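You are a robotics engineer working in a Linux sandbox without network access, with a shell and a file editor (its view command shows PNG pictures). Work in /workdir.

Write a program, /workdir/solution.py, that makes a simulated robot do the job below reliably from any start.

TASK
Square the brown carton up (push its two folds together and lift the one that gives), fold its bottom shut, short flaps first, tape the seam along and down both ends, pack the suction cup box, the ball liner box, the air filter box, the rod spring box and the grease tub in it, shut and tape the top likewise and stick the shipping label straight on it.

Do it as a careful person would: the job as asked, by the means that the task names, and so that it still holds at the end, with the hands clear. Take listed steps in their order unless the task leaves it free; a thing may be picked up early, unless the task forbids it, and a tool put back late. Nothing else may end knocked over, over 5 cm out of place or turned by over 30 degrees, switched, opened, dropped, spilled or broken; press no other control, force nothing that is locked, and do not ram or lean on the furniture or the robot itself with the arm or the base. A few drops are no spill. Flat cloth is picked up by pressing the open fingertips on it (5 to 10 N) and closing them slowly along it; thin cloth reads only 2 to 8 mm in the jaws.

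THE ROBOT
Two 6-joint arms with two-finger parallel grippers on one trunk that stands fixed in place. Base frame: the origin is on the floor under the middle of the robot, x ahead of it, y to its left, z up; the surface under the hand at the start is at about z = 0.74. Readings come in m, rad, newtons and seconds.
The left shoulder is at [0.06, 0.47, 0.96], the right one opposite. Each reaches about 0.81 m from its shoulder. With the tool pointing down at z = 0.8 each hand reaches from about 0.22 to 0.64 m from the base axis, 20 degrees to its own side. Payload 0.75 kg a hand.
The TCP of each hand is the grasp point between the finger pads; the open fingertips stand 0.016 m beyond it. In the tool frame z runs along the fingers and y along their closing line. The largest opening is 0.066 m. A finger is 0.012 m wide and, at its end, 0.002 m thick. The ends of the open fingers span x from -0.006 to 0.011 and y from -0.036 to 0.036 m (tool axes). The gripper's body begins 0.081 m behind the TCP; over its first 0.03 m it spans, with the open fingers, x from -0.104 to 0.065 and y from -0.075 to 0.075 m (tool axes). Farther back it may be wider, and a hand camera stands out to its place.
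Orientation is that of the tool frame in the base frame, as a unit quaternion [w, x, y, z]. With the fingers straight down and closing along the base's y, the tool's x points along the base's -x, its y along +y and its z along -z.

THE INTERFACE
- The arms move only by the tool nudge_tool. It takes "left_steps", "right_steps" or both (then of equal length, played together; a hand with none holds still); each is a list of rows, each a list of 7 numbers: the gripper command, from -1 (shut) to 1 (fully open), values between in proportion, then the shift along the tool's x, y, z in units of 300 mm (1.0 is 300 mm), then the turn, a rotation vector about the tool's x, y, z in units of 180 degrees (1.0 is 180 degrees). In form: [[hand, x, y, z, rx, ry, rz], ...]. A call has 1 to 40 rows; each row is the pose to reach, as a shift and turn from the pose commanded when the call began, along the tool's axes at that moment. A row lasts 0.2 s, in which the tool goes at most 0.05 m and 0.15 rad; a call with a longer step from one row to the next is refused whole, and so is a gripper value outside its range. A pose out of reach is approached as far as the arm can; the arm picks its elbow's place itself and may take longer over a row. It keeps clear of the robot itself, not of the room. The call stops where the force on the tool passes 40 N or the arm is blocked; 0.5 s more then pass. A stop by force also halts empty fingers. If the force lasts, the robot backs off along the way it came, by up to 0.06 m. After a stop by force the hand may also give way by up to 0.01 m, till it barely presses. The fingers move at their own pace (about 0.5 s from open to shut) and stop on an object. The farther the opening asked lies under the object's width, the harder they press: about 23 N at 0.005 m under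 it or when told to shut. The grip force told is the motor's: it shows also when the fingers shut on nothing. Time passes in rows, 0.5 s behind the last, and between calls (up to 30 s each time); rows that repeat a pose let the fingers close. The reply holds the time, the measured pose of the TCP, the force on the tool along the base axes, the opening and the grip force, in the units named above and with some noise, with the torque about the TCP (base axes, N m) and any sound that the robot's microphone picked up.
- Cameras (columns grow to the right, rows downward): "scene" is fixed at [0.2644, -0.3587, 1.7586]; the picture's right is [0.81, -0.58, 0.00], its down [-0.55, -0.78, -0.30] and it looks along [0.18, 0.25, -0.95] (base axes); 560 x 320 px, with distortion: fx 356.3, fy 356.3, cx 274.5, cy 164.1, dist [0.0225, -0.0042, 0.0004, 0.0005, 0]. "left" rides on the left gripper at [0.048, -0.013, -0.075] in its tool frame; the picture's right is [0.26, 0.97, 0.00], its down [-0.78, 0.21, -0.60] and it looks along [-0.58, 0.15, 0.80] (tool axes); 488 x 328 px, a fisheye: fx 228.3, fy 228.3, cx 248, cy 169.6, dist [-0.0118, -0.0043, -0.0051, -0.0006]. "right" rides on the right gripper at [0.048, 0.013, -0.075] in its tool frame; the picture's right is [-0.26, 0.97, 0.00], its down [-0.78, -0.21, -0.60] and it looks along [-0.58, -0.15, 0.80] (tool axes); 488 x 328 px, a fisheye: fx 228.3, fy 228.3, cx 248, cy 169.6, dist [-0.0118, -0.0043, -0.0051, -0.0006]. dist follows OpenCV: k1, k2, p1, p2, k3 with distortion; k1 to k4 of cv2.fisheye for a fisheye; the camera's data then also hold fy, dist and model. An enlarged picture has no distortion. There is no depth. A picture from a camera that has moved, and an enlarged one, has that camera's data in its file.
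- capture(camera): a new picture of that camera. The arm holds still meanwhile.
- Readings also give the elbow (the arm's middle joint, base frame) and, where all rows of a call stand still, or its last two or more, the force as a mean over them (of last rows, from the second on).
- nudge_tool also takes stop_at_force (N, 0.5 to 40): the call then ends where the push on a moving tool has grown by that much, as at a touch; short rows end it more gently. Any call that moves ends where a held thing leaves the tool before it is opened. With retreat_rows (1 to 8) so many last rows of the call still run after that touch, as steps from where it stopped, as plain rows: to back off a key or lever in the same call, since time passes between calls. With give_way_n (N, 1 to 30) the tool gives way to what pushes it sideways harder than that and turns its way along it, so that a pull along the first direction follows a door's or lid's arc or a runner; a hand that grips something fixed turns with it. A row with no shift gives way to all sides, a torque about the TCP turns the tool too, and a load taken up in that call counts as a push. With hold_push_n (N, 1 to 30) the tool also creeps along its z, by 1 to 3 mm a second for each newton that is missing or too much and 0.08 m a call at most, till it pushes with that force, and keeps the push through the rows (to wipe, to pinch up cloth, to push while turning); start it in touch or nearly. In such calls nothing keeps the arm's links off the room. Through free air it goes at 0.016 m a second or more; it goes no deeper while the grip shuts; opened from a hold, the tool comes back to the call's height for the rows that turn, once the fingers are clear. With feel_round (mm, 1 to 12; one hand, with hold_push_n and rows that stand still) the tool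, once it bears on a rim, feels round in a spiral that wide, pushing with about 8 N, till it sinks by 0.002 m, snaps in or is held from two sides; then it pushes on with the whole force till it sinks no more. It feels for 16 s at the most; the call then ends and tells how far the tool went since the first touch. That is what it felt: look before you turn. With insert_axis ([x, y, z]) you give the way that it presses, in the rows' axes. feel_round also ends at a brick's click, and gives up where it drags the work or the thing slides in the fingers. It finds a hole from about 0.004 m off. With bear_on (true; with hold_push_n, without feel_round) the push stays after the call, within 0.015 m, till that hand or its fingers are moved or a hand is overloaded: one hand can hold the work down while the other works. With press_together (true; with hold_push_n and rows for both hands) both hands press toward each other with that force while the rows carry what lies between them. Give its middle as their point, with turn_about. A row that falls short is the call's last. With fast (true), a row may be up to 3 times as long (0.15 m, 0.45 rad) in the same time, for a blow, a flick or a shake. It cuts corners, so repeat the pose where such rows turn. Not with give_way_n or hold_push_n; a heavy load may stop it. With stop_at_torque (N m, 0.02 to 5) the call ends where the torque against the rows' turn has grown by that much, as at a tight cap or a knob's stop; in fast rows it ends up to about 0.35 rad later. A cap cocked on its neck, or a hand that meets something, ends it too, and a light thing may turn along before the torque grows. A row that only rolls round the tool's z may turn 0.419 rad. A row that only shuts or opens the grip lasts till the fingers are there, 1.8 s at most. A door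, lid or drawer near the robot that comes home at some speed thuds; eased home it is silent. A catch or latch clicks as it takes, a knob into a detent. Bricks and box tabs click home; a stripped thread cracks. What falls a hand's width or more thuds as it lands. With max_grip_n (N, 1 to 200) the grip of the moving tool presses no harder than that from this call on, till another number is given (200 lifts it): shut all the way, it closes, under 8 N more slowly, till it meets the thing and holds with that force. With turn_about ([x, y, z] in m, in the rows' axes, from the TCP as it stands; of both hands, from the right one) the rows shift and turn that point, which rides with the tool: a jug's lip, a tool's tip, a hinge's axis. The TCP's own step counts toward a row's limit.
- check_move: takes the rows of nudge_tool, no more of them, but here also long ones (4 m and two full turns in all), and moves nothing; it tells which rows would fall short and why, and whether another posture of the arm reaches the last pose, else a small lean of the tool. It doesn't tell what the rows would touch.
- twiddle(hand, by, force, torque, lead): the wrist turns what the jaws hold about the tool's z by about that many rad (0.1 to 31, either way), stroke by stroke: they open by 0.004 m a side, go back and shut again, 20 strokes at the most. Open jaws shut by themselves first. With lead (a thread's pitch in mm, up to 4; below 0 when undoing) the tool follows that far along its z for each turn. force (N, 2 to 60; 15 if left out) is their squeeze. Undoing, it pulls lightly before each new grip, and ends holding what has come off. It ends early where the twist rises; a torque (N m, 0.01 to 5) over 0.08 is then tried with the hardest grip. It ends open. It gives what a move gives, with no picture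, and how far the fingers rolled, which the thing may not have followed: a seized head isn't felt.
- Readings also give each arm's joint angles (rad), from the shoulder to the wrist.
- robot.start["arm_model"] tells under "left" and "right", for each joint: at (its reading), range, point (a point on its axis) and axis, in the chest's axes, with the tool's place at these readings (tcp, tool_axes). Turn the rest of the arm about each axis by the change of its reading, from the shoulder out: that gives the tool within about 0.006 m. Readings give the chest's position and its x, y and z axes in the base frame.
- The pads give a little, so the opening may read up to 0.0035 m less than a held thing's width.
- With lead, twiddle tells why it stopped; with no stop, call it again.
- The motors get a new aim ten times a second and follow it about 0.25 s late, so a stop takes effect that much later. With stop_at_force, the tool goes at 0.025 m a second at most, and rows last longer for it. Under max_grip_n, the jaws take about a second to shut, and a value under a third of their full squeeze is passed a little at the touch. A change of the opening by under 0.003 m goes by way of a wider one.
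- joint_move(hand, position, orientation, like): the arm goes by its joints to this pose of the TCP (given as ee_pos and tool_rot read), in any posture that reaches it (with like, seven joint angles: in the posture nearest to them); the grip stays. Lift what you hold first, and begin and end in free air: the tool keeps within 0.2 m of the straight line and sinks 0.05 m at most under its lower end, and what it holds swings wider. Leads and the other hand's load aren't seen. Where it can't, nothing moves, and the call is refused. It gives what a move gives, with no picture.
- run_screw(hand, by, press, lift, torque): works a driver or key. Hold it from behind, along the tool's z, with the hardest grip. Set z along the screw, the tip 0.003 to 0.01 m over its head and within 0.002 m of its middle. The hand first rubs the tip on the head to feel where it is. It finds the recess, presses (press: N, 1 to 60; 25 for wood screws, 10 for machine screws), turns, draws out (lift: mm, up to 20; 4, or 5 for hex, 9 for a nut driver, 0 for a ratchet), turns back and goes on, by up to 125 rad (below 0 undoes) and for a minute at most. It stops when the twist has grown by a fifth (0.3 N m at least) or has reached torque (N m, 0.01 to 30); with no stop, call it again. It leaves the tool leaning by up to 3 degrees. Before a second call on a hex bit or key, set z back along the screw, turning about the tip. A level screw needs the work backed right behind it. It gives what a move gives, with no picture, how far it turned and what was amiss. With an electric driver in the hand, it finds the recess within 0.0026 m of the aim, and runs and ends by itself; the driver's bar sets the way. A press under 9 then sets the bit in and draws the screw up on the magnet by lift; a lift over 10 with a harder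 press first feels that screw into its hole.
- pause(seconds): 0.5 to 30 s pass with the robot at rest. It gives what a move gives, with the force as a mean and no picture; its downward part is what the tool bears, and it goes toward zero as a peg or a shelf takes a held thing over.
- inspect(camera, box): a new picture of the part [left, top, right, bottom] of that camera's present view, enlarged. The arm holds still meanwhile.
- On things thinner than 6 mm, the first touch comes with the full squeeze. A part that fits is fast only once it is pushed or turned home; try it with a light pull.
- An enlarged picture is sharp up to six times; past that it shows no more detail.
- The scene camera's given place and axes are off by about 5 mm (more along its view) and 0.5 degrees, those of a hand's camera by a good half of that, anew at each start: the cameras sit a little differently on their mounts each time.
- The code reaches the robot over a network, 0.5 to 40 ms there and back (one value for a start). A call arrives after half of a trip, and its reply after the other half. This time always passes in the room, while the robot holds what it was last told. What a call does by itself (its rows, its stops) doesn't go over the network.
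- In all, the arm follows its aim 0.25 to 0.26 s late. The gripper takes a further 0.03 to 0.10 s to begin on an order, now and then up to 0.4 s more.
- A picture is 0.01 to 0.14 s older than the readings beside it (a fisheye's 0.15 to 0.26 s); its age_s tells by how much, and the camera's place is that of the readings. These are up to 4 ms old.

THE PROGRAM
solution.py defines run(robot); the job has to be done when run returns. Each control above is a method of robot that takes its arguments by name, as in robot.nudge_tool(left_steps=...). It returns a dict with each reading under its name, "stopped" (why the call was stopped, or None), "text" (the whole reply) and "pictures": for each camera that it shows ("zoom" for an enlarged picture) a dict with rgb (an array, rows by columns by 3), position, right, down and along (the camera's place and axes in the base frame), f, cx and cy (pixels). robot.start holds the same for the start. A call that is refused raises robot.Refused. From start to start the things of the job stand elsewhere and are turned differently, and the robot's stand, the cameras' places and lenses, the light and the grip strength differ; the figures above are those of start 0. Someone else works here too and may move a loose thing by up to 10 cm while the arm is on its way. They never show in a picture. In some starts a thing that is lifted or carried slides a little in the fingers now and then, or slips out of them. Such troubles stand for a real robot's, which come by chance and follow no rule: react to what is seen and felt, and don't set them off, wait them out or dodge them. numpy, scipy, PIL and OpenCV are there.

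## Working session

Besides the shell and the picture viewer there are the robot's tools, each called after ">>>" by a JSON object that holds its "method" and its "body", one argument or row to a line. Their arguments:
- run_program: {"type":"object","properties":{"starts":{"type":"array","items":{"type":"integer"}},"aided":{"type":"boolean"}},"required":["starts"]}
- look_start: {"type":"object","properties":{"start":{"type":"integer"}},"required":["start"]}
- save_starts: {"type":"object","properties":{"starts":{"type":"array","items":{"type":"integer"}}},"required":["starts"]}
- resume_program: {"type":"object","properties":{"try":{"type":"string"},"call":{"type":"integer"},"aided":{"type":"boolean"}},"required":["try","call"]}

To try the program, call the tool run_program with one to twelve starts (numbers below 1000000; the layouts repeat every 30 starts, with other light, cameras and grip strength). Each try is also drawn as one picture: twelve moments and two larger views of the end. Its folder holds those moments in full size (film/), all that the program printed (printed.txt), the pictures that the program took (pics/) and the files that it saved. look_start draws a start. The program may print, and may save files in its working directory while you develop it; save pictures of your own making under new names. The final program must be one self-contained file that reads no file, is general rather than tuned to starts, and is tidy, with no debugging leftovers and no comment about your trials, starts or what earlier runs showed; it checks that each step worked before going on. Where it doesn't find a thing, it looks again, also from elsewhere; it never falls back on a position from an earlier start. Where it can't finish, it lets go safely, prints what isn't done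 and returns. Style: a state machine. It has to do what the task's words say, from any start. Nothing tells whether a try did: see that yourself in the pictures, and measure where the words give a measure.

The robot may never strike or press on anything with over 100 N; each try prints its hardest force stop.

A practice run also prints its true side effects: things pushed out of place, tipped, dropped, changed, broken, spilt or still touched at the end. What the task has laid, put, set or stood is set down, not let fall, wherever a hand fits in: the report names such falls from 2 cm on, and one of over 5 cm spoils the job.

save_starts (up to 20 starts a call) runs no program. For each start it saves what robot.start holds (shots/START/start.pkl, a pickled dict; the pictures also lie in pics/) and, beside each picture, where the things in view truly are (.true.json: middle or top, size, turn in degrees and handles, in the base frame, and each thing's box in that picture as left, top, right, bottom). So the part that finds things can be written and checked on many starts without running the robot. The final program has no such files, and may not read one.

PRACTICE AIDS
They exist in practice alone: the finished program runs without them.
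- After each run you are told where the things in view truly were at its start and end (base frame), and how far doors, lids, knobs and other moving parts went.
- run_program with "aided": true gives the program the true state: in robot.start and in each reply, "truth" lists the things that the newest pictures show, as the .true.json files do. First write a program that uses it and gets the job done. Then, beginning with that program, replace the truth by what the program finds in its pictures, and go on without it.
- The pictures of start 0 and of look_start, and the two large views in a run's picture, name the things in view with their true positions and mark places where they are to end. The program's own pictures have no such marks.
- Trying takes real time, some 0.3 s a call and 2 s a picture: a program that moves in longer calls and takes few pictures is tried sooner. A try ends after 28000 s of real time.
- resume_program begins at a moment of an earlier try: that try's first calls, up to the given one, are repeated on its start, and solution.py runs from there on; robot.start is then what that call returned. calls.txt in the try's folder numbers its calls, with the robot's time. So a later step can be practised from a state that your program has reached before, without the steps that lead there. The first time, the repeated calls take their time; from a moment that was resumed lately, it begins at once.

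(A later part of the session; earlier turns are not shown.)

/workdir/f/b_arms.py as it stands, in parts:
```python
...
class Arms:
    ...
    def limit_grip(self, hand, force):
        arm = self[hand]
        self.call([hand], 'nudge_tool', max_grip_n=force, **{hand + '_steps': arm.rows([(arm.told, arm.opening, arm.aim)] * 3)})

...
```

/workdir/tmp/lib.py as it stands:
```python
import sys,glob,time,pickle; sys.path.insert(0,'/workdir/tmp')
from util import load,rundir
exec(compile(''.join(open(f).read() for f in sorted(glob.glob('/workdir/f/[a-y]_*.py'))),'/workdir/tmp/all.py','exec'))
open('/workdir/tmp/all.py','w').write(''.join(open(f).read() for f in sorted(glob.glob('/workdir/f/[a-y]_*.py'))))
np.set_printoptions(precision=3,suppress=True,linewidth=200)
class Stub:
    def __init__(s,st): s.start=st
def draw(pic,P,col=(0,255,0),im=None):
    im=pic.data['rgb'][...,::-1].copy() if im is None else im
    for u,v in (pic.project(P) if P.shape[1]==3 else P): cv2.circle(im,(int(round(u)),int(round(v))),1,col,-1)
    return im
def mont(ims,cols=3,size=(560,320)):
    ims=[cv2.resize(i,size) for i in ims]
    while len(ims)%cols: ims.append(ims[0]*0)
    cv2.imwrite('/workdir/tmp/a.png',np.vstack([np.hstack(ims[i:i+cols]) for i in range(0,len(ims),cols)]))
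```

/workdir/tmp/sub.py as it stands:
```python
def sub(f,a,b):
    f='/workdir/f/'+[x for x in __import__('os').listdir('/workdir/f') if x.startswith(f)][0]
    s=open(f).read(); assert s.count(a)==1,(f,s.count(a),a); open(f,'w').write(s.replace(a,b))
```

```bash
cd /workdir; ls; wc -l f/*.py; cat dev/b.sh dev/x2.py; cat tmp/fake.py
```

```text
__pycache__
dev
f
f_070
f_071
f_072
f_072pre
f_073
f_078
pics
runs
shots
solution.py
start0
tmp
   141 f/a_geometry.py
   320 f/b_arms.py
   124 f/c_things.py
   445 f/d_vision.py
   406 f/e_moves.py
   415 f/f_bench.py
   592 f/g_job.py
   163 f/z_dev.py
  2606 total
#!/bin/bash
# build the development solution.py from f/ plus the given files
cd /workdir; cat f/[a-y]_*.py f/z_dev.py "$@" > solution.py; python3 -m py_compile solution.py && echo built
LIMIT = 2200
"""kinematic dry run with a perfect robot and perfect eyes: python3 tmp/fake.py START.."""
import sys,os
os.environ['OMP_NUM_THREADS']=os.environ['OPENBLAS_NUM_THREADS']='1'
from lib import *
import traceback
cv2.setNumThreads(1)
LAY=pickle.load(open('/workdir/tmp/LAY.pkl','rb'))
VERB=os.environ.get('V')
class Fake:
    class Refused(Exception): pass
    def __init__(s,n):
        s.start=pickle.load(open(f'/workdir/shots/{n}/start.pkl','rb')); s.r=dict(s.start,stopped=None,text='heard: '+', '.join(['rip']*4)); s.a={h:Arm(h,s.start) for h in HANDS}; s.t=0; s.worst={}
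    def set(s,h,p,R,like=None):
        a=s.a[h]; a.told=(p,R); q=a.kin.nearest(p,R,a.angles if like is None else like)
        if q is None: s.note('unreach',h,-0.001); return
        q=q+SAG*a.kin.torques(q,s.job.arms[h].push); a.angles=q; p,R=a.kin.pose(q); p=p.copy(); p[2]+=max(0,0.74-(p+R@TIP)[2])
        s.r=dict(s.r); s.r[h+'_ee_pos']=p.tolist(); s.r[h+'_tool_rot']=np.roll(Rotation.from_matrix(R).as_quat(),1).tolist(); s.r[h+'_joint angles']=np.insert(q,2,0).tolist()
    def note(s,what,h,g):
        k=(s.job.state+('T' if s.job.face=='top' else ''),what,h[0]); s.worst[k]=min(s.worst.get(k,1),g)
    def watch(s,h):
        J=s.job; arm=J.arms[h]; q=s.a[h].angles; P=arm.points(q,max(arm.opening,0.05) if J.state in("pack","make_room") else None); o=OTHER[h]
        for nm,B in (('room',[b for b in J.room if b is not J.room[1]]),('arm',J.arms[o].boxes(s.a[o].angles)),('goods',list(J.goods.values())),('gun',placed(GUN_BOXES,*J.gun) if J.gun and J.state not in('take_gun','tape') else []),('feeder',placed([FEEDER],*J.label[:2]) if J.label else [])):
            if B and (g:=Solids(B).gap(P))<0.004 and not(nm=='goods' and J.state in('pack','make_room') and g>-0.008): s.note(nm,h,g)
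        if arm.load and P[:,2].min()<TABLE+0.002 and J.state=='tape' and arm.goal[0][1]>-0.35: s.note('table',h,P[:,2].min()-TABLE)
        if abs(q[4])<0.12: s.note('singular',h,abs(q[4])/100)
    def joint_move(s,hand,position,orientation,like):
        s.set(hand,np.array(position),Rotation.from_quat(np.roll(orientation,-1)).as_matrix(),np.delete(like,2)); s.t+=2; return s.r
    def nudge_tool(s,**k):
        told={h:s.a[h].told for h in HANDS}; k.pop('max_grip_n',0); n=max(len(v) for v in k.values()); s.t+=0.2*n+0.5
        for h,rows in k.items():
            d=np.diff(np.vstack([np.zeros(7),rows]),axis=0)
            if np.linalg.norm(d[:,1:4],axis=1).max()*0.3>0.05 or np.linalg.norm(d[:,4:],axis=1).max()*np.pi>0.15: s.note("longrow",h,0); print("LONG",s.job.state,h,len(rows),(np.linalg.norm(d[:,1:4],axis=1)*300).round(),(np.linalg.norm(d[:,4:],axis=1)*np.pi).round(2))
        for i in range(n):
            for h in HANDS:
                if h+'_steps' in k:
                    r=np.array(k[h+'_steps'][i]); p0,R0=told[h]; s.set(h,p0+R0@r[1:4]*0.3,R0@rmat(r[4:]*np.pi)); s.r[h+'_grip_width']=(r[0]+1)/2*OPEN
                    if i%3==2 or i==n-1: s.watch(h)
        return s.r
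    def inspect(s,**k): s.t+=0.5; return {'pictures':{'zoom':s.start['pictures']['scene']}}
class Dry(Job):
    TRIES=1
    def shown(s,*a,**k): return s.view
    def seek(s,name,fit,boxes,free=HANDS,allowed=0.03):
        s.look(outline_of(boxes),0.03,free,allowed)
        if name=='flat carton': return s.tube or Tube(*s.L['flat'])
        if name=='opened carton': return s.tube
        if name=='carton': return s.carton
        if name=='tape gun': return s.gun or s.L['gun']
        if name=='label' and s.state=='press_label': return Box(s.carton.at()+s.carton.across*0.03,rotz(s.carton.yaw),LABEL_HALF)
        if name=='label': x,y,w=s.L['label']; return Box(V(x,y,LABEL_Z),rotz(w),LABEL_HALF)
        g=[g for g in GOODS if g.name==name][0]; return s.goods.get(g) or good_box(g,*s.L['goods'][name])
    def learn(s,*a): return 0
    def view_from(s,h): return None
    def correction(s,*a): return np.zeros(3)
    def play(s,strokes): super().play([k._replace(check=None) for k in strokes])
    def check_held(s,*a): pass
    def check_gun(s): pass
    def let_go(s,hands): pass
    def square_up(s):
        try: return super().square_up()
        except Trouble as e:
            if "give" not in str(e): raise
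            s.play(raising_walls(s.tube)); s.tube=opened(s.tube); return "stand_up"
    def shift(s,good,hand,grasp,goal):
        s.log.append(f'{good.tint}:{hand[0]}{grasp.lean}/{grasp.roll}'); super().shift(good,hand,grasp,goal)
    def taping_way(s,*a):
        w=super().taping_way(*a); s.log.append(f'way{w}'); return w
    def lay_label(s):
        s.log.append(f'lab{s.label_grip}'); return super().lay_label()
    def slide_flat(s):
        if s.flat_goal!=s.tube: s.log.append(f'slide{np.round((s.flat_goal.middle-s.tube.middle)[:2]*100).astype(int)}{s.flat_goal.yaw-s.tube.yaw:.0f}')
        return super().slide_flat()
STATES=['survey','show_fingers','touch_table','make_room','slide_flat','square_up','stand_up','fold_short','fold_left','fold_right','hold_flaps','press_label','take_gun','tape','check_tape','bring_round','lay_on_side','set_upright','spread','pack','gather','take_label','lay_label']
def timed(name,f):
    def g(s):
        s.state=name; t=time.time()
        try: return f(s)
        finally: s.cpu[name]=s.cpu.get(name,0)+time.time()-t
    return g
for nm in STATES:
    if hasattr(Dry,nm): setattr(Dry,nm,timed(nm,getattr(Dry,nm)))
import lib
lib.fit_good=lambda *a:None
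lib.fit_seat=lambda *a:DROOPED
lib.gun_shift=lambda *a:None
lib.fit_label=lambda *a:None
lib.tape_signs=lambda *a:np.ones(7)
def dry(n,state='survey'):
    L=LAY[n]; room=[Box(*b) for b in (LAY[4] if n in (12,14) else L)['room']]; left={7:0.28}.get(n,L['left'])
    if n==7: room[:4]=[Box(*b) for b in LAY[6]['room'][:4]]
    lib.fit_room=lambda p:(L['near'],left,room)
    F=Fake(n); J=Dry(F); J.L=L; J.log=[]; J.cpu={}; F.job=J; J.state='x'
    print(f'--- {n}',end=' ',flush=True)
    try: J.run(state)
    except Exception: traceback.print_exc()
    print('   t',round(F.t),' '.join(J.log),'| cpu',{k:round(v) for k,v in J.cpu.items() if v>3}, round(sum(J.cpu.values())))
    if F.worst: print('   ',' '.join(f"{'.'.join(k)}={v*1000:.0f}" for k,v in F.worst.items()),flush=True)
    return J
if __name__=='__main__':
    for n in sys.argv[1:]: dry(int(n))
```

```bash
cd /workdir; cat f/g_job.py
```

```text
# ---------------------------------------------------------------- the job, as a state machine

class Job(Bench):
    """Each state looks at what it works on, does its part, checks it and names the next state."""

    TRIES = 4
    AFTER_TROUBLE = {'slide_flat': 'make_room', 'square_up': 'make_room', 'fold_right': 'fold_left', 'hold_flaps': 'fold_left',
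                     'seat_gun': 'take_gun', 'tape': 'fold_left', 'check_tape': 'fold_left'}
    LEFT_HOLDS_ON = 'take_gun', 'seat_gun', 'lay_label'

    def __init__(self, robot):
        super().__init__(robot)
        self.shots, self.flat_goal, self.push_wanted = [], None, 18.0
        self.face, self.packed = 'bottom', []       # the carton's face that is up, and the goods that are in it
        self.seat, self.gun_place = None, None      # how the gun sits in the hand, and where it has to go back to
        self.gun_grip, self.label_grip = 23.0, None
        self.failures, self.flaws = Counter(), []

    def run(self, state='survey'):
        for _ in range(150):
            try:
                state = getattr(self, state)()
            except Trouble as trouble:
                print(f'{state}: {trouble}')
                stage = state, self.face, len(self.packed)
                self.failures[stage] += 1
                going_on = self.failures[stage] < self.TRIES
                self.let_go(['right'] if going_on and state in self.LEFT_HOLDS_ON else HANDS)
                if not going_on:
                    break
                state = self.AFTER_TROUBLE.get(state, state)
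            if state == 'done':
                break
        if state != 'done':
            self.flaws.append(f'the job stopped at "{state}", at the carton\'s {self.face} with {len(self.packed)} goods packed')
        print(f'Not done: {"; ".join(self.flaws)}.' if self.flaws else 'The carton is packed, taped and labelled.')

    def let_go(self, hands):
        """Put back what is held, free the hands and take them out of the way."""
        for hand in hands:
            arm = self.arms[hand]
            for _ in range(2):
                try:
                    if hand == 'right' and self.seat and arm.width > 0.015:
                        self.arms.move(0.06, right=raised(arm.goal, 0.04))
                        self.put_gun_back()
                    if self.in_hand and self.in_hand[0] == hand:
                        self.arms.move(0.08, **{hand: raised(arm.goal, max(0.0, 0.985 - arm.goal[0][2]))})
                        self.set_down(*self.in_hand)
                    arm.load, self.seat = [], None if hand == 'right' else self.seat
                    if arm.goal[0][2] < 1.02:
                        self.arms.grip(hand, min(OPEN, max(arm.opening, arm.width + 0.012)), 3)
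                        p, R = arm.goal
                        back = p - 0.04 * R[:, 2] + 0.01 * UP
                        self.arms.move(0.06, **{hand: [(back, R), (back + 0.05 * UP, R)]})
                except Trouble as trouble:
                    print(f'letting go: {trouble}')
                try:
                    self.go(hand, self.parks(hand)[0])
                    break
                except Trouble as trouble:
                    print(f'letting go: {trouble}')

    # ---- where the carton is worked on

    def standing_place(self):
        return Carton(max(0.41, self.near + 0.11), -0.115, 102, 0, 0, 0, 0, 0, Carton.ON_FLAPS)

    def closing_place(self, face):
        if face == 'top':
            return self.packing_place()._replace(x=0.43, y=-0.14, yaw=144)
        return self.standing_place()._replace(x=max(0.385, self.near + 0.08), y=-0.15, yaw=145)

    def packing_place(self):
        return Carton(max(0.41, self.near + 0.1), -0.155, 128, 0, 0, 0, 0, 0, Carton.ON_BOTTOM)

    # ---- states

    def survey(self):
        self.near, self.left, self.room = fit_room(self.look(outline_of([WORK_AREA]), 1, allowed=0))
        self.find_goods()
        self.find_label()
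        self.find_gun()
        self.find_flat()
        self.extra = [block((0.25, 0.7), (-0.5, 0.3), (TABLE, 0.77))]
        return 'show_fingers'

    def show_fingers(self):
        self.shots = []
        for hand in HANDS:
            arm = self.arms[hand]
            for posture in self.showing_postures(hand):
                self.go(hand, posture)
                self.arms.grip(hand, OPEN, 1)
                self.shots.append((hand, arm.angles, arm.width, self.shown(self.enlarged(arm.tip[None], 0.075), masked=False)))
            self.go(hand, self.parks(hand)[0])
        for reach in (0.028, 0.012):
            self.learn(self.shots, [], reach)
        if self.learn(self.shots, [], 0.003) > 0.002:
            raise Trouble('the fingertips do not show where the joints put them')
        self.extra = []
        return 'touch_table'

    def touch_table(self):
        self.find_goods()
        self.find_flat()
        touches = []
        for hand in HANDS:
            for key in self.touching_keys(hand):
                self.perform([stroke(0.12, **{hand: [raised(key, 0.1), raised(key, 0.03)]})], **{hand: 1})
                self.touch(hand, key)
                touches.append((hand, self.arms[hand].angles))
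                self.arms.move(**{hand: raised(key, 0.1)})
            self.go(hand, self.parks(hand)[0])
        self.learn(self.shots, touches, 0.002)
        self.shots = []
        return 'make_room'

    def make_room(self):
        """Choose where to open the carton, and move the goods that would be in the way or out of reach later on."""
        self.find_goods()
        self.find_gun()
        self.find_flat()
        packing = self.packing_place()._replace(left=SPREAD_REST, right=SPREAD_REST)
        later = [Box(place.centre + UP * TABLE, rotz(place.yaw), V(HALF_LENGTH + 0.02, half, 0.05))
                 for place, half in ((self.standing_place(), HALF_WIDTH + 0.02), (self.closing_place('bottom'), HALF_WIDTH + 0.035),
                                     (packing, HALF_WIDTH + 0.075))]
        self.flat_goal, swept = self.place_to_open(later)
        taken = swept + later

        def merit(good, box):
            """How well a good could be taken from a place when its turn comes, or None."""
            feeder = [part._replace(half=part.half + 0.003) for part in placed([FEEDER], *self.label[:2]) + [self.label]]
            carton = [part._replace(half=part.half + 0.006) for part in packing.bulk()]
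            solids = Solids(self.room + feeder + carton + [self.goods[other] for other in GOODS[GOODS.index(good) + 1:]])
            ways = self.grasps('right', good, box, solids, packing_grasps(good)) or \
                self.grasps('left', good, box, solids, relay_grasps(good))[1:]
            return ways[0][0] if ways else None

        for _ in range(2 * len(GOODS)):
            blocking = [good for good in GOODS if Solids(taken).gap(good_shape(good, self.goods[good])) < 0]
            amiss = blocking + [good for good in GOODS if good not in blocking and merit(good, self.goods[good]) is None]
            if not amiss or not self.shift_one(amiss, taken, merit):
                break
            self.find_goods()
        if blocking:
            raise Trouble(f'there is no way to move the {blocking[0].name}')
        return 'slide_flat'

    def shift_one(self, goods, taken, merit):
        """Move one of these goods, or else a neighbour that hems one in, or else slide one; whether there was a way."""
        around = [self.goods[good]._replace(half=V(0.07, 0.07, 0.05)) for good in goods]
        neighbours = [good for good, box in self.goods.items() if good not in goods and Solids(around).gap(corners(box)) < 0]
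        for good in goods + neighbours:
            if way := self.plan_shift(good, HANDS, taken + around * (good in neighbours), merit):
                self.shift(good, *way)
                return True
        return any(map(self.free_up, goods))

    def place_to_open(self, later):
        """The place for the flat carton that needs the least moving of it and of the goods, and the room that it sweeps."""
        flat, gun, feeder = self.tube, placed(GUN_BOXES, *self.gun), placed([FEEDER], *self.label[:2]) + [self.label]
        fixed = Solids(self.room[2:] + feeder + gun)
        shapes = [shape for good, box in self.goods.items() if Solids(later).gap(shape := good_shape(good, box)) > 0]

        def slab(tube, margin):
            return Box(tube.middle, rotz(tube.yaw), FLAT_HALF + V(margin, margin, 0.03))

        def sweep(goal):
            way = [slab(mix(flat, goal, share), 0.008) for share in (0.5, 1)] if goal != flat else []
            return way + [Box(goal.fold - goal.along * 0.027, rotz(goal.yaw), V(0.048, 0.066, 0.05))]

        def rim(tube):
            return skin(slab(tube, 0)._replace(half=FLAT_HALF * FLAT), 0.04) + UP * 0.004

        def elbow_room(tube):
            left, right = (hand_points(*key[:3]) for key in beside_folds(tube, 0))
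            return min(Solids(feeder).gap(left) - 0.014, Solids(gun).gap(right))

        options = []
        for (dx, dy), turn in itertools.product(grid(0.12, 0.015), range(-45, 46, 5)):
            yaw = flat.yaw + turn
            goal = Tube(*(flat.middle + V(dx, dy, 0) - heading(yaw) * norm((flat.middle - flat.fold) * FLAT))[:2].tolist(), yaw, flat.angle)
            if math.hypot(dx, dy) < 0.001 and not turn:
                options.append((-0.4, flat))
            elif -105 < yaw < -60 and min(goal.x, (goal.fold + goal.along * 0.4)[0]) > self.near + 0.07:
                options.append((10 * math.hypot(dx, dy) + abs(turn) / 40, goal))
        found, room = [], min(0.006, fixed.gap(rim(flat)))
        for cost, goal in sorted(options):
            if found and cost > min(found)[0]:
                break
            margin = 0.004 if goal == flat or self.flat_goal else 0.012
            if self.strength(goal) < self.push_wanted + 100 * margin or elbow_room(goal) < margin or \
                    min(fixed.gap(rim(mix(flat, goal, share))) for share in (0.5, 1)) < room - 1e-6:
                continue
            solids = Solids(sweep(goal))
            cost += sum(solids.gap(shape) < 0 for shape in shapes)
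            if found and cost > min(found)[0]:
                continue
            tube = opened(goal)
            works = [[together(0, [beside_folds(goal, 0)])] + raising_walls(goal), standing(tube, self.standing_place())]
            works += [dragging(flat, goal, self.arms.shoulders)] if goal != flat else []
            if all(map(self.reaches, works)):
                found.append((cost, goal))
        if not found:
            self.push_wanted -= 2
            raise Trouble('there is no place to open the carton')
        return min(found)[1], sweep(min(found)[1])

    def slide_flat(self):
        if self.flat_goal == self.tube:
            return 'square_up'
        self.perform(dragging(self.tube, self.flat_goal, self.arms.shoulders), left=0, right=0)
        self.tube = self.flat_goal
        return 'make_room'

    def strength(self, flat):
        return min(self.arms[hand].strength(key[0], flat.along) for hand, key in zip(HANDS, beside_folds(flat, 0)))

    def square_up(self):
        flat, arms = self.tube, self.arms
        start = [together(0.12, [beside_folds(flat, 0.1), beside_folds(flat, 0.03)])]
        self.approach(start + [together(0, [squeezing(flat, (0, 0), 0, 0)])] + raising_walls(flat), left=0, right=0)
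        self.play(start)
        floors = []
        for hand, key in zip(HANDS, beside_folds(flat, 0)):
            self.touch(hand, key)
            floors.append(arms[hand].tip[2] - TABLE)
            arms.move(0.03, **{hand: raised(key, floors[-1] + 0.001)})
        if max(map(abs, floors)) > 0.006:
            raise Trouble('a finger came down on the carton')
        self.play([stroke(0.02, left=fold_key(flat, 'left', -0.016, floors[0] - 0.002, press=5)),
                   together(0.02, [squeezing(flat, floors, 8, 0)], 2)])
        strength = min(self.strength(flat), 32)
        for push in np.linspace(15, strength, math.ceil((strength - 15) / 4.5) + 1):
            self.push_wanted = max(self.push_wanted, min(push + 4, 29))
            self.play([together(0.03, [squeezing(flat, floors, 9, 0.03), squeezing(flat, floors, push, 0.03)], 2)])
            span = norm(arms.left.tip - arms.right.tip)
            self.play([together(0.025, [squeezing(flat, floors, push, 0.065)], 2)])
            if norm(arms.left.tip - arms.right.tip) < span - 0.025:
                raise Trouble('the fold has slipped off the fingers')
            if norm(arms.left.tip - arms.right.tip) < span - 0.004:
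                break
        else:
            self.play([together(0.03, [squeezing(flat, floors, 7, 0.065), squeezing(flat, floors, 7, 0.004), beside_folds(flat, 0.005)])])
            raise Trouble('the fold did not give')
        self.play(raising_walls(flat, floors))
        self.tube = opened(flat)
        return 'stand_up'

    def stand_up(self):
        try:
            self.find_tube()
        except Trouble:
            self.find_flat()
            return 'make_room'
        goal = self.standing_place()
        strokes = standing(self.tube, goal)
        self.approach(strokes, left=0, right=0)
        self.play(strokes)
        self.tube, self.carton = None, goal
        return 'fold_short'

    def align(self, goal):
        """Slide the standing carton to a place."""
        for allowed in (0.008, 0.014, 0.022):
            if norm(self.carton.centre - goal.centre) < allowed and abs(self.carton.yaw - goal.yaw) < 300 * allowed:
                return
            goal = self.carton._replace(x=goal.x, y=goal.y, yaw=goal.yaw)
            strokes = pulling(self.carton, goal)
            self.approach(strokes, right=1)
            self.play(strokes[:2])
            self.carton = goal
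            self.play(strokes[2:])
            self.find_carton()

    def fold_short(self):
        self.find_carton()
        if not self.reaches(folding_short(self.carton)):
            self.align(self.standing_place())
        self.perform(folding_short(self.carton), left=0, right=0)
        self.carton = self.carton._replace(near=SHORT_REST, far=SHORT_REST, skew=self.carton.skew / 3)
        self.find_carton(near=(0, 76), far=(0, 76))
        if min(self.carton.near, self.carton.far) < 45:
            raise Trouble('a short flap did not stay folded')
        return 'fold_left'

    def fold(self, side, stages):
        """Play the stages of folding a long flap, and keep track of where it would spring back to."""
        for strokes, rest in zip(stages, (-90, 8, 35)):
            self.carton = self.carton._replace(**{side: max(getattr(self.carton, side), rest)})
            self.play(strokes)
        self.carton = self.carton._replace(near=90, far=90, **{side: 90})

    def fold_left(self):
        """The right hand ends up on the left flap; flaps that have been shut before only need pressing down."""
        shut = [side for side in ('left', 'right') if getattr(self.carton, side) >= SHUT_REST]
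< truncated lines 300-306 >
...ign(self.closing_place(self.face))
        if shut:
            self.perform(pressing(self.carton, 0.032, 0.012, 0), right=1)
            self.carton = self.carton._replace(left=90)
        else:
            stages = folding_left(self.carton)
            self.approach(sum(stages, []) + folding_right(self.carton, self.arms.right.goal)[0], right=1, left=-1)
            self.fold('left', stages)
        return 'fold_right'

    def fold_right(self):
        self.find_carton(free=[])
        stages = folding_right(self.carton, self.arms.right.goal)
        self.approach(sum(stages, []), left=-1)
        self.fold('right', stages)
        return 'hold_flaps'

    def hold_flaps(self):
        """The left hand takes the flaps over; both hands first slide the carton back if it has strayed too far for the gun."""
        self.find_carton(free=['left'])
        carton, goal = self.carton, self.closing_place(self.face)
        self.perform(self.first_in_reach((straddling(carton, lean) for lean in (35, 45, 55)), 1), left=1)
        if not self.taping_way(carton, DROOPED._replace(droop=54)):
            self.carton = carton._replace(x=goal.x, y=goal.y, yaw=goal.yaw)
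            self.play(carrying([self.arms[hand].goal for hand in HANDS], carton, self.carton))
        self.arms.move(0.1, right=[raised(self.arms.right.goal, 0.058), flap_press(self.carton, -0.1, 0.1, OPEN)])
        return 'take_gun'

    def taping_way(self, carton, seat):
        """The least leans with which the gun gets up the far end and the left hand steadies the carton, or None."""
        tilt = next((tilt for tilt in (0, 4, 8, 12) if self.reaches(sum(taping(carton, seat, tilt), []), 1, -0.1)), None)
        lean = next((lean for lean in (55, 64, 72) if self.reaches(steadying(carton, lean), 1, -0.1)), None)
        return None if None in (tilt, lean) else (tilt, lean)

    def gun_draw(self, place):
        """How far the gun has to be drawn back from a place, to be tipped up within reach."""
        def reach(draw):
            return self.reaches([stroke(0, right=gun_arc(place, 60, 15, draw - 0.015))], 1)

        return next(filter(reach, np.arange(0, 0.15, 0.015)), 0.15)

    def take_gun(self):
        self.find_gun(free=['right'])
        arm, (p, R) = self.arms.right, self.gun
        waist = bearing(PICKED.tool(p, R)[0] - arm.kin.shoulder)
        twist, middle = max(0, waist + 9 - bearing(R[:, 0])), p + R @ V(PICKED.along, 0.035, 0)
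        place = middle + rotz(twist) @ (p - middle), rotz(twist) @ R
        key, draw = (*gun_arc(place, 0, 0), 0.055), self.gun_draw(place)
        lift = [gun_arc(place, angle, angle / 4, draw) for angle in range(10, 61, 10)]
        self.approach([stroke(0, right=[raised(key, 0.1), key, *lift])], right=1)
        self.arms.move(right=raised(key, 0.045), hold=1)
        shift = self.correction('tape gun', p, gun_shift(self.view_from('right'), p, R))
        key, *lift = [(point + shift, axes) for point, axes, *_ in (key, *lift)]
        self.arms.settle('right')
        self.arms.move(0.04, right=[raised(key, 0.042), key], hold=1)
        self.arms.settle('right')
        self.arms.grip('right', 0)
        self.check_gun()
        self.gun_place = self.gun_place or (place[0] + shift, place[1])
        self.arms.limit_grip('right', self.gun_grip)
        self.arms.move(0.08, right=lift)
        self.hold_gun(DROOPED)
        self.arms.glide('right', arm.aim - V(0, 0.2, 0, 0, 0, 0))
        self.arms.limit_grip('right', 200)
        self.check_gun()
        self.gun = None
        return 'seat_gun'

    def seat_gun(self):
        """The gun has to swing down till its handle bears on the hand; a grip that holds it up is eased."""
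        arm, hanging = self.arms.right, self.arms.right.aim
        for _ in range(4):
            self.measure_seat()
            if self.seat.droop > 42:
                return 'tape'
            self.go('right', hanging)
            self.gun_grip = max(8, 0.74 * min(self.gun_grip + 4, arm.squeeze))
            self.arms.limit_grip('right', self.gun_grip)
            self.arms.grip('right', 0, 8)
            self.arms.limit_grip('right', 200)
            self.hold_gun(DROOPED)
        raise Trouble('the tape gun does not settle in the hand')

    def hold_gun(self, seat):
        self.seat, self.arms.right.load = seat, placed(GUN_BOXES, *seat.gun(np.zeros(3), np.eye(3)))
        self.check_gun()

    def check_gun(self):
        if not 0.017 < self.arms.right.width < 0.026:
            self.seat, self.arms.right.load = None, []
            raise Trouble('the tape gun is not in the hand')

    def measure_seat(self):
        """Show the gun to the scene camera, to learn how it sits in the hand."""
        arm, options = self.arms.right, []
        solids, rim = Solids(self.obstacles() + self.arms.left.boxes()), outline_of(self.carton.boxes()[:4])
        for x, y, z, yaw, lean in itertools.product((0.44, 0.52), (-0.44, -0.36, -0.28), (0.9, 0.97), (130, 160), (30, 50, 70)):
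            p, R = gun_upright(V(x, y, z), heading(yaw), lean)
            q = self.posture('right', [self.seat.tool(p, R)], 1)[0]
            if q is not None and arm.kin.ease(q) > 0.1 and solids.gap(arm.points(q)) > 0.03:
                points = p + np.vstack([shape for _, shape in GUN_LOOKS]) @ R.T
                uv = self.view.project(points)
                hidden = Solids(arm.boxes(q, bare=True) + self.arms.left.boxes()).hide(points, self.view.eye, 0.005)
                lost = (hidden | (uv < 5).any(1) | (uv > self.view.size - 5).any(1)).mean()
                options.append((lost + 0.5 * self.hidden('right', rim, q) - 0.3 * unit(self.view.eye - p) @ R[:, 2], tuple(q)))
        for _, q in sorted(options)[:2]:
            self.go('right', V(*q))
            self.arms.grip('right', 0, 2)
            picture = self.shown(self.enlarged(outline_of(placed(GUN_BOXES, *self.seat.gun(*arm.pose))), 0.03), masked=False)
            if seat := fit_seat(picture, arm.pose):
                return self.hold_gun(seat)
        raise Trouble('the tape gun is not to be seen in the hand')

    def tape(self):
        self.find_carton(free=[])
        carton, way = self.carton, self.taping_way(self.carton, self.seat)
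        if not way:
            raise Trouble('the seam is out of reach')
        far, near = taping(carton, self.seat, way[0])
        self.approach(far + near, right=1)
        self.arms.settle('right')
        self.play(far)
        p, R = self.arms.left.goal
        self.arms.move(0.08, left=[(p + UP * 0.05, R), (p + UP * 0.08 + carton.along * 0.05 + carton.across * 0.12, R)])
        self.perform(steadying(carton, way[1]), left=1)
        self.play(near)
        self.check_gun()
        self.arms.move(0.08, left=raised(self.arms.left.goal, 0.1))
        self.put_gun_back()
        return 'check_tape'

    def check_tape(self):
        """Look along the seam and down both ends; a short tape is gone over again, twice at the most."""
        self.find_carton()
        carton, bare = self.carton, []
        seam = np.array([carton.at(along, 0, CARD / 2) for along in np.linspace(-0.09, 0.09, 7)])
        if (tape_signs(self.look(outline_of(carton.boxes()[:4]), allowed=0), seam, carton.across) < 0.03).sum() > 2:
            bare.append('along the seam')
        for hand, side, sign, turn in (('left', 'near', 1, -25), ('right', 'far', -1, 135)):
            self.perform(eyeing(hand, carton.at(sign * OUTSIDE), heading(carton.yaw + turn), 0.06), **{hand: 1})
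            points = [carton.at(sign * OUTSIDE, 0, -down) for down in (0.024, 0.032)]
            if tape_signs(self.view_from(hand), points, carton.across).max() < 0.07:
                bare.append(f'down the {side} end')
        if bare:
            flaw = f'tape is missing {" and ".join(bare)} of the {self.face}'
            if self.failures['check_tape', self.face, len(self.packed)] < 2:
                raise Trouble(flaw)
            self.flaws.append(flaw)
        return 'take_label' if self.face == 'top' else 'bring_round'

    def put_gun_back(self):
        for draw in self.gun_draw(self.gun_place) + V(0, 0.02, 0.04):
            lower = [gun_arc(self.gun_place, angle, max(0, angle - 40) / 2, draw) for angle in (55, 45, 40, 30, 20, 10, 5, 0)]
            if self.reaches(way := [stroke(0, right=[raised(lower[0], 0.06), *lower])], 1):
                break
        self.approach(way, right=1)
        self.arms.move(0.06, right=lower, hold=1)
        self.arms.grip('right', 0.05)
        self.gun, self.gun_place, self.seat, self.arms.right.load = self.gun_place, None, None, []
        self.arms.move(right=raised(lower[-1], 0.12))

    def bring_round(self):
        """Carry the carton to where the hands can turn it over."""
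        self.find_carton()
        goal = self.standing_place()
        self.perform(tipping(held_at(self.carton, BOTTOM_UP + 0.006), held_at(goal, BOTTOM_UP + 0.006), 0.88, (0, 0)), left=-1, right=0)
        self.carton = self.carton._replace(x=goal.x, y=goal.y, yaw=goal.yaw)
        return 'lay_on_side'

    def lay_on_side(self):
        self.find_carton()
        goal = self.standing_place()
        self.perform(tipping(held_at(self.carton, BOTTOM_UP), held_at(goal, ON_SIDE), 0.9, (-45, 45)), left=0, right=0)
        self.carton = self.carton._replace(x=goal.x - 0.02, y=goal.y, yaw=goal.yaw)
        return 'set_upright'

    def set_upright(self):
        goal = self.packing_place()._replace(skew=-self.carton.skew)
        self.perform(tipping(held_at(self.standing_place(), ON_SIDE), held_at(goal, UPRIGHT), 0.87, (-45, 41)), left=0, right=0)
        self.carton, self.face = goal, 'top'
        return 'spread'

    def spread(self):
        self.find_carton()
        self.perform(self.first_in_reach(spreading(self.carton, stretch) for stretch in (15, 25, 35)), left=0, right=0)
        self.carton = self.carton._replace(left=SPREAD_REST, right=SPREAD_REST)
        self.find_carton(left=(-76, 0), right=(-76, 0))
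        if max(self.carton.left, self.carton.right) > -40:
            raise Trouble('a long flap did not stay out')
        self.carton = self.carton._replace(left=SPREAD_REST, right=SPREAD_REST)
        return 'pack'

    def pack(self):
        """Put the next good in its slot; the left hand first brings over one that the right hand cannot take."""
        def ways(good, box):
            return self.grasps('right', good, box, Solids(self.obstacles(but=good)), packing_grasps(good))

        def relays(good, box):
            return len(self.grasps('left', good, box, Solids(self.obstacles(but=good)), relay_grasps(good))) / 30 or None

        good = GOODS[len(self.packed)]
        for _ in range(5):
            self.find_good(good)
            if found := ways(good, self.goods[good]):
                break
            way = self.plan_shift(good, ['left'], [], lambda good, box: (ways(good, box) or [[None]])[0][0]) or \
                self.plan_shift(good, HANDS, [], relays)
            if way:
                self.shift(good, *way)
                self.go(way[0], self.parks(way[0])[0])
            elif not self.free_up(good):
                raise Trouble(f'there is no way to bring the {good.name} over')
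        else:
            raise Trouble(f'the {good.name} is still out of reach')
        self.find_carton(free=['left'])
        x, y, turn, lean, roll = good.slot
        place = self.carton.centre + rotz(self.carton.yaw) @ V(x, y, 0) / 1000
        slot = good_box(good, *place[:2], self.carton.yaw, TABLE + 0.011 + abs(sind(roll)) * good.size[1] / 2000)
        key = good_key(slot, Grasp(turn, lean, roll))
        self.take('right', good, found[0][1])
        self.put('right', good, key, 0.985 - key[0][2], min(OPEN, good.size[1] / 1000 + 0.008))
        self.packed.append(good)
        return 'pack' if len(self.packed) < len(GOODS) else 'gather'

    def gather(self):
        self.find_carton()
        self.perform(gathering(self.carton), left=0, right=0)
        self.carton = self.carton._replace(left=GATHERED_REST, right=GATHERED_REST)
        self.find_carton(left=(-70, 0), right=(-70, 0))
        if min(self.carton.left, self.carton.right) < -40:
            raise Trouble('a long flap is still out')
        self.carton = self.carton._replace(left=GATHERED_REST, right=GATHERED_REST)
        return 'fold_short'

    def take_label(self):
        self.find_carton()
        self.find_label()

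        def room(grip):
            swing, peel_bend, lay_bend = grip
            return min(0.008, self.room_for('left', peeling(self.label, swing), self.obstacles(but='label'), peel_bend),
                       self.room_for('left', sum(labelling(self.carton, swing), []), self.room, lay_bend)) - 0.006 * (peel_bend != lay_bend)

        self.label_grip = swing, bend, _ = max(itertools.product((0, 10, -10, 20, -20, 30, -30, 40), (-1, 1), (-1, 1)), key=room)
        strokes = peeling(self.label, swing)
        self.approach(strokes, left=bend)
        self.play(strokes[:1])
        self.arms.settle('left')
        self.play(strokes[1:])
        left_over = fit_label(self.look(corners(self.label), 0.03, free=['right']))
        if left_over and norm(left_over.centre - self.label.centre) < 0.025:
            raise Trouble('the label is still on its feeder')
        p, R = self.arms.left.goal
        self.arms.left.load = [Box(TIP + (self.label.axes[:, 0] * 0.04 - UP * 0.035) @ R, R.T @ self.label.axes, V(0.045, 0.038, 0.035))]
        return 'lay_label'

    def lay_label(self):
        swing, _, bend = self.label_grip
        lean = 12 if self.reaches(dabbing(self.carton.at(-0.045, LABEL_HALF[1]), self.carton.along, 12), 1) else 2
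        laying, leaving = labelling(self.carton, swing, lean)
        self.approach(laying + leaving, left=bend)
        self.play(laying[:1])
        self.arms.settle('left')
        self.play(laying[1:])
        self.arms.left.load = []
        self.perform(leaving, right=1)
        return 'press_label'

    def press_label(self):
        self.find_carton()
        carton = self.carton
        top = Box(carton.at(), rotz(carton.yaw), V(HALF_LENGTH, HALF_WIDTH, 0))
        label = self.seek('label', lambda picture, _: fit_label(picture, carton.crease + CARD), [top])
        if abs(wrap(bearing(label.axes[:, 0]) - carton.yaw, 180)) > 10 or norm((label.centre - top.centre) * FLAT) > 0.08:
            raise Trouble('the label does not lie straight on the carton')
        middle = label.centre * FLAT + UP * carton.crease
        points = [middle + carton.along * along for along in (0.024, 0.046, 0, -0.042)]
        self.perform(self.first_in_reach([part for point in points for part in dabbing(point, carton.along, lean)]
                                         for lean in (12, 0, -15)), right=1)
        for hand in HANDS:
            self.go(hand, self.parks(hand)[0])
        return 'done'


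def run(robot):
    cv2.setNumThreads(1)
    Job(robot).run()
```

```bash
cd /workdir/tmp; sed -i 's/def seek(s,name,fit,boxes,free=HANDS,allowed=0.03):/def seek(s,name,fit,boxes,free=HANDS,allowed=0.03,by_hand=False):/; s/'"'take_gun','tape','check_tape'/'take_gun','seat_gun','tape','check_tape'/" fake.py; sed -i "s/J.state not in('take_gun','tape')/J.state not in('take_gun','seat_gun','tape')/" fake.py; grep -n "def seek" -A32 ../f/f_bench.py; grep -n "def limit_grip" -A12 ../f/b_arms.py; (python3 fake.py 22 27 > a.txt 2>&1 & python3 fake.py 7 15 > b.txt 2>&1; wait); cat a.txt b.txt
```

```text
141:    def seek(self, name, fit, boxes, free=HANDS, allowed=0.03, by_hand=False):
142-        """Find a thing where it was last, else with a wider and freer view, else anywhere on the table, else with a hand's camera."""
143-        points = outline_of(boxes)
144-        over = points.mean(0) * FLAT + UP * (points[:, 2].max() + 0.12)
145-        for attempt in range(2 if boxes[0] is WORK_AREA else 0, 3):
146-            if attempt == 2:
147-                points = outline_of([WORK_AREA])
148-            if (found := fit(self.look(points, (0.035, 0.12, 0.04)[attempt], free, 0 if attempt else allowed), attempt)) is not None:
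149-                return found
150-        for hand in free if by_hand else ():
151-            toward = (self.arms[hand].kin.shoulder - over) * FLAT
152-            self.perform(eyeing(hand, over + unit(toward) * max(0.03, norm(toward) - 0.62), toward, 0.09), **{hand: 1})
153-            if (found := fit(self.view_from(hand), 2)) is not None:
154-                return found
155-        raise Trouble(f'the {name} is not to be seen')
156-
157-    def find_good(self, good):
158-        self.goods[good] = self.seek(good.name, lambda picture, _: fit_good(picture, good), [self.goods.get(good, WORK_AREA)], by_hand=True)
159-
160-    def find_goods(self):
161-        picture = self.look(outline_of(list(self.goods.values()) or [block((0.28, 0.62), (self.left - 0.36, self.left), (TABLE, 0.78))]))
162-        for good in GOODS:
163-            if box := fit_good(picture, good):
164-                self.goods[good] = box
165-            else:
166-                self.find_good(good)
167-
168-    def find_gun(self, free=HANDS):
169-        boxes = placed(GUN_BOXES, *self.gun) if self.gun else [WORK_AREA]
170-        self.gun = self.seek('tape gun', lambda picture, _: fit_gun(picture), boxes, free, by_hand=True)
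171-
172-    def find_label(self):
173-        self.label = self.seek('label', lambda picture, _: fit_label(picture), [self.label or WORK_AREA], by_hand=True)
259:    def limit_grip(self, hand, force):
260-        arm = self[hand]
261-        self.call([hand], 'nudge_tool', max_grip_n=force, **{hand + '_steps': arm.rows([(arm.told, arm.opening, arm.aim)] * 3)})
262-
263-    def settle(self, *hands):
264-        """Take out what the hands lag in free air."""
265-        for arm in map(self.__getitem__, hands):
266-            arm.trim = arm.trim + arm.aim - arm.angles - arm.offsets
267-        self.move(**{hand: self[hand].goal for hand in hands}, hold=1)
268-
269-    def swing(self, hand, posture, step=1.5):
270-        """Go to a posture along the straight line between the joint angles, by other steps where the robot declines one."""
271-        arm = self[hand]
--- 22 The carton is packed, taped and labelled.
   t 1183 teal:l0/0 red:r-44/0 slide[0 6]0 way(0, 55) way(0, 55) teal:l0/0 green:l0/0 blue:l0/0 yellow:l-15/0 way(0, 55) way(0, 55) lab(0, -1, -1) | cpu {'show_fingers': 3, 'make_room': 14, 'tape': 3, 'pack': 11} 46
    square_up.gun.r=4 stand_up.gun.r=-6
--- 27 The carton is packed, taped and labelled.
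   t 1191 teal:l0/0 slide[-12   2]0 way(0, 55) way(0, 55) teal:l0/0 green:l0/0 blue:l0/0 red:l-15/0 yellow:l0/0 way(0, 55) way(0, 55) lab(0, -1, -1) | cpu {'show_fingers': 4, 'make_room': 5, 'tape': 3, 'pack': 12} 39
    square_up.goods.l=-2 stand_up.gun.r=-1
--- 7 The carton is packed, taped and labelled.
   t 1213 yellow:l0/0 blue:r-52/0 slide[0 0]-5 way(0, 55) way(0, 55) teal:l15/0 green:l0/0 red:l0/0 yellow:l0/0 way(0, 55) way(0, 55) lab(0, -1, -1) | cpu {'show_fingers': 4, 'make_room': 16, 'tape': 3, 'pack': 11} 49
--- 15 The carton is packed, taped and labelled.
   t 1162 slide[-3 -3]5 way(0, 55) way(0, 55) teal:l-15/0 green:l0/0 red:l0/0 yellow:l15/0 way(0, 55) way(0, 55) lab(0, -1, -1) | cpu {'show_fingers': 4, 'tape': 3, 'pack': 9} 33
    square_up.goods.l=-6 set_upright.goods.l=0
```

```bash
cd /workdir/tmp; cat > o1.py <<'EOF'
from sub import sub
sub('g_',"""            arm = self.arms[hand]
            for _ in range(2):
                try:
                    if hand == 'right' and self.seat and arm.width > 0.015:""","""            arm = self.arms[hand]
            for _ in range(2):
                try:
                    self.arms.limit_grip(hand, 200)
                    if hand == 'right' and self.seat and arm.width > 0.015:""")
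EOF
python3 o1.py; cd ..; grep -n "def call" -A22 f/b_arms.py; grep -n "max_grip\|limit_grip" f/*.py; dev/b.sh dev/x2.py; cp -r f f_079
```

```text
201:    def call(self, hands, control, **arguments):
202-        """Run a control of the robot; a move that ends early is a Trouble."""
203-        try:
204-            reply = getattr(self.robot, control)(**arguments)
205-        except self.robot.Refused as refusal:
206-            raise Trouble(f'{control} was refused: {refusal}') from refusal
207-        self.left.read(reply)
208-        self.right.read(reply)
209-        lines = reply['text'].split('\n')
210-        self.heard += [sound for line in lines if line.startswith('heard: ') for sound in line[7:].split(', ')]
211-        short = [line for line in lines if 'out of reach' in line]
212-        if reply['stopped'] or short:
213-            for hand in hands:
214-                self[hand].give_up_aim(sagging=not reply['stopped'])
215-            raise Trouble(reply['stopped'] or short[0])
216-
217-    def move(self, speed=0.12, turn=0.6, hold=0, **ways):
218-        """Move one hand or both through keys along straight lines; they pass their n-th keys together."""
219-        ways = {hand: [way] if isinstance(way, tuple) else list(way) for hand, way in ways.items()}
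220-        count = max(map(len, ways.values()))
221-        for hand, way in ways.items():
222-            keys = [(*self[hand].goal, self[hand].opening, self[hand].push)]
223-            for key in way + way[-1:] * (count - len(way)):
f/b_arms.py:259:    def limit_grip(self, hand, force):
f/b_arms.py:261:        self.call([hand], 'nudge_tool', max_grip_n=force, **{hand + '_steps': arm.rows([(arm.told, arm.opening, arm.aim)] * 3)})
f/g_job.py:46:                    self.arms.limit_grip(hand, 200)
f/g_job.py:366:        self.arms.limit_grip('right', self.gun_grip)
f/g_job.py:370:        self.arms.limit_grip('right', 200)
f/g_job.py:384:            self.arms.limit_grip('right', self.gun_grip)
f/g_job.py:386:            self.arms.limit_grip('right', 200)
built
```

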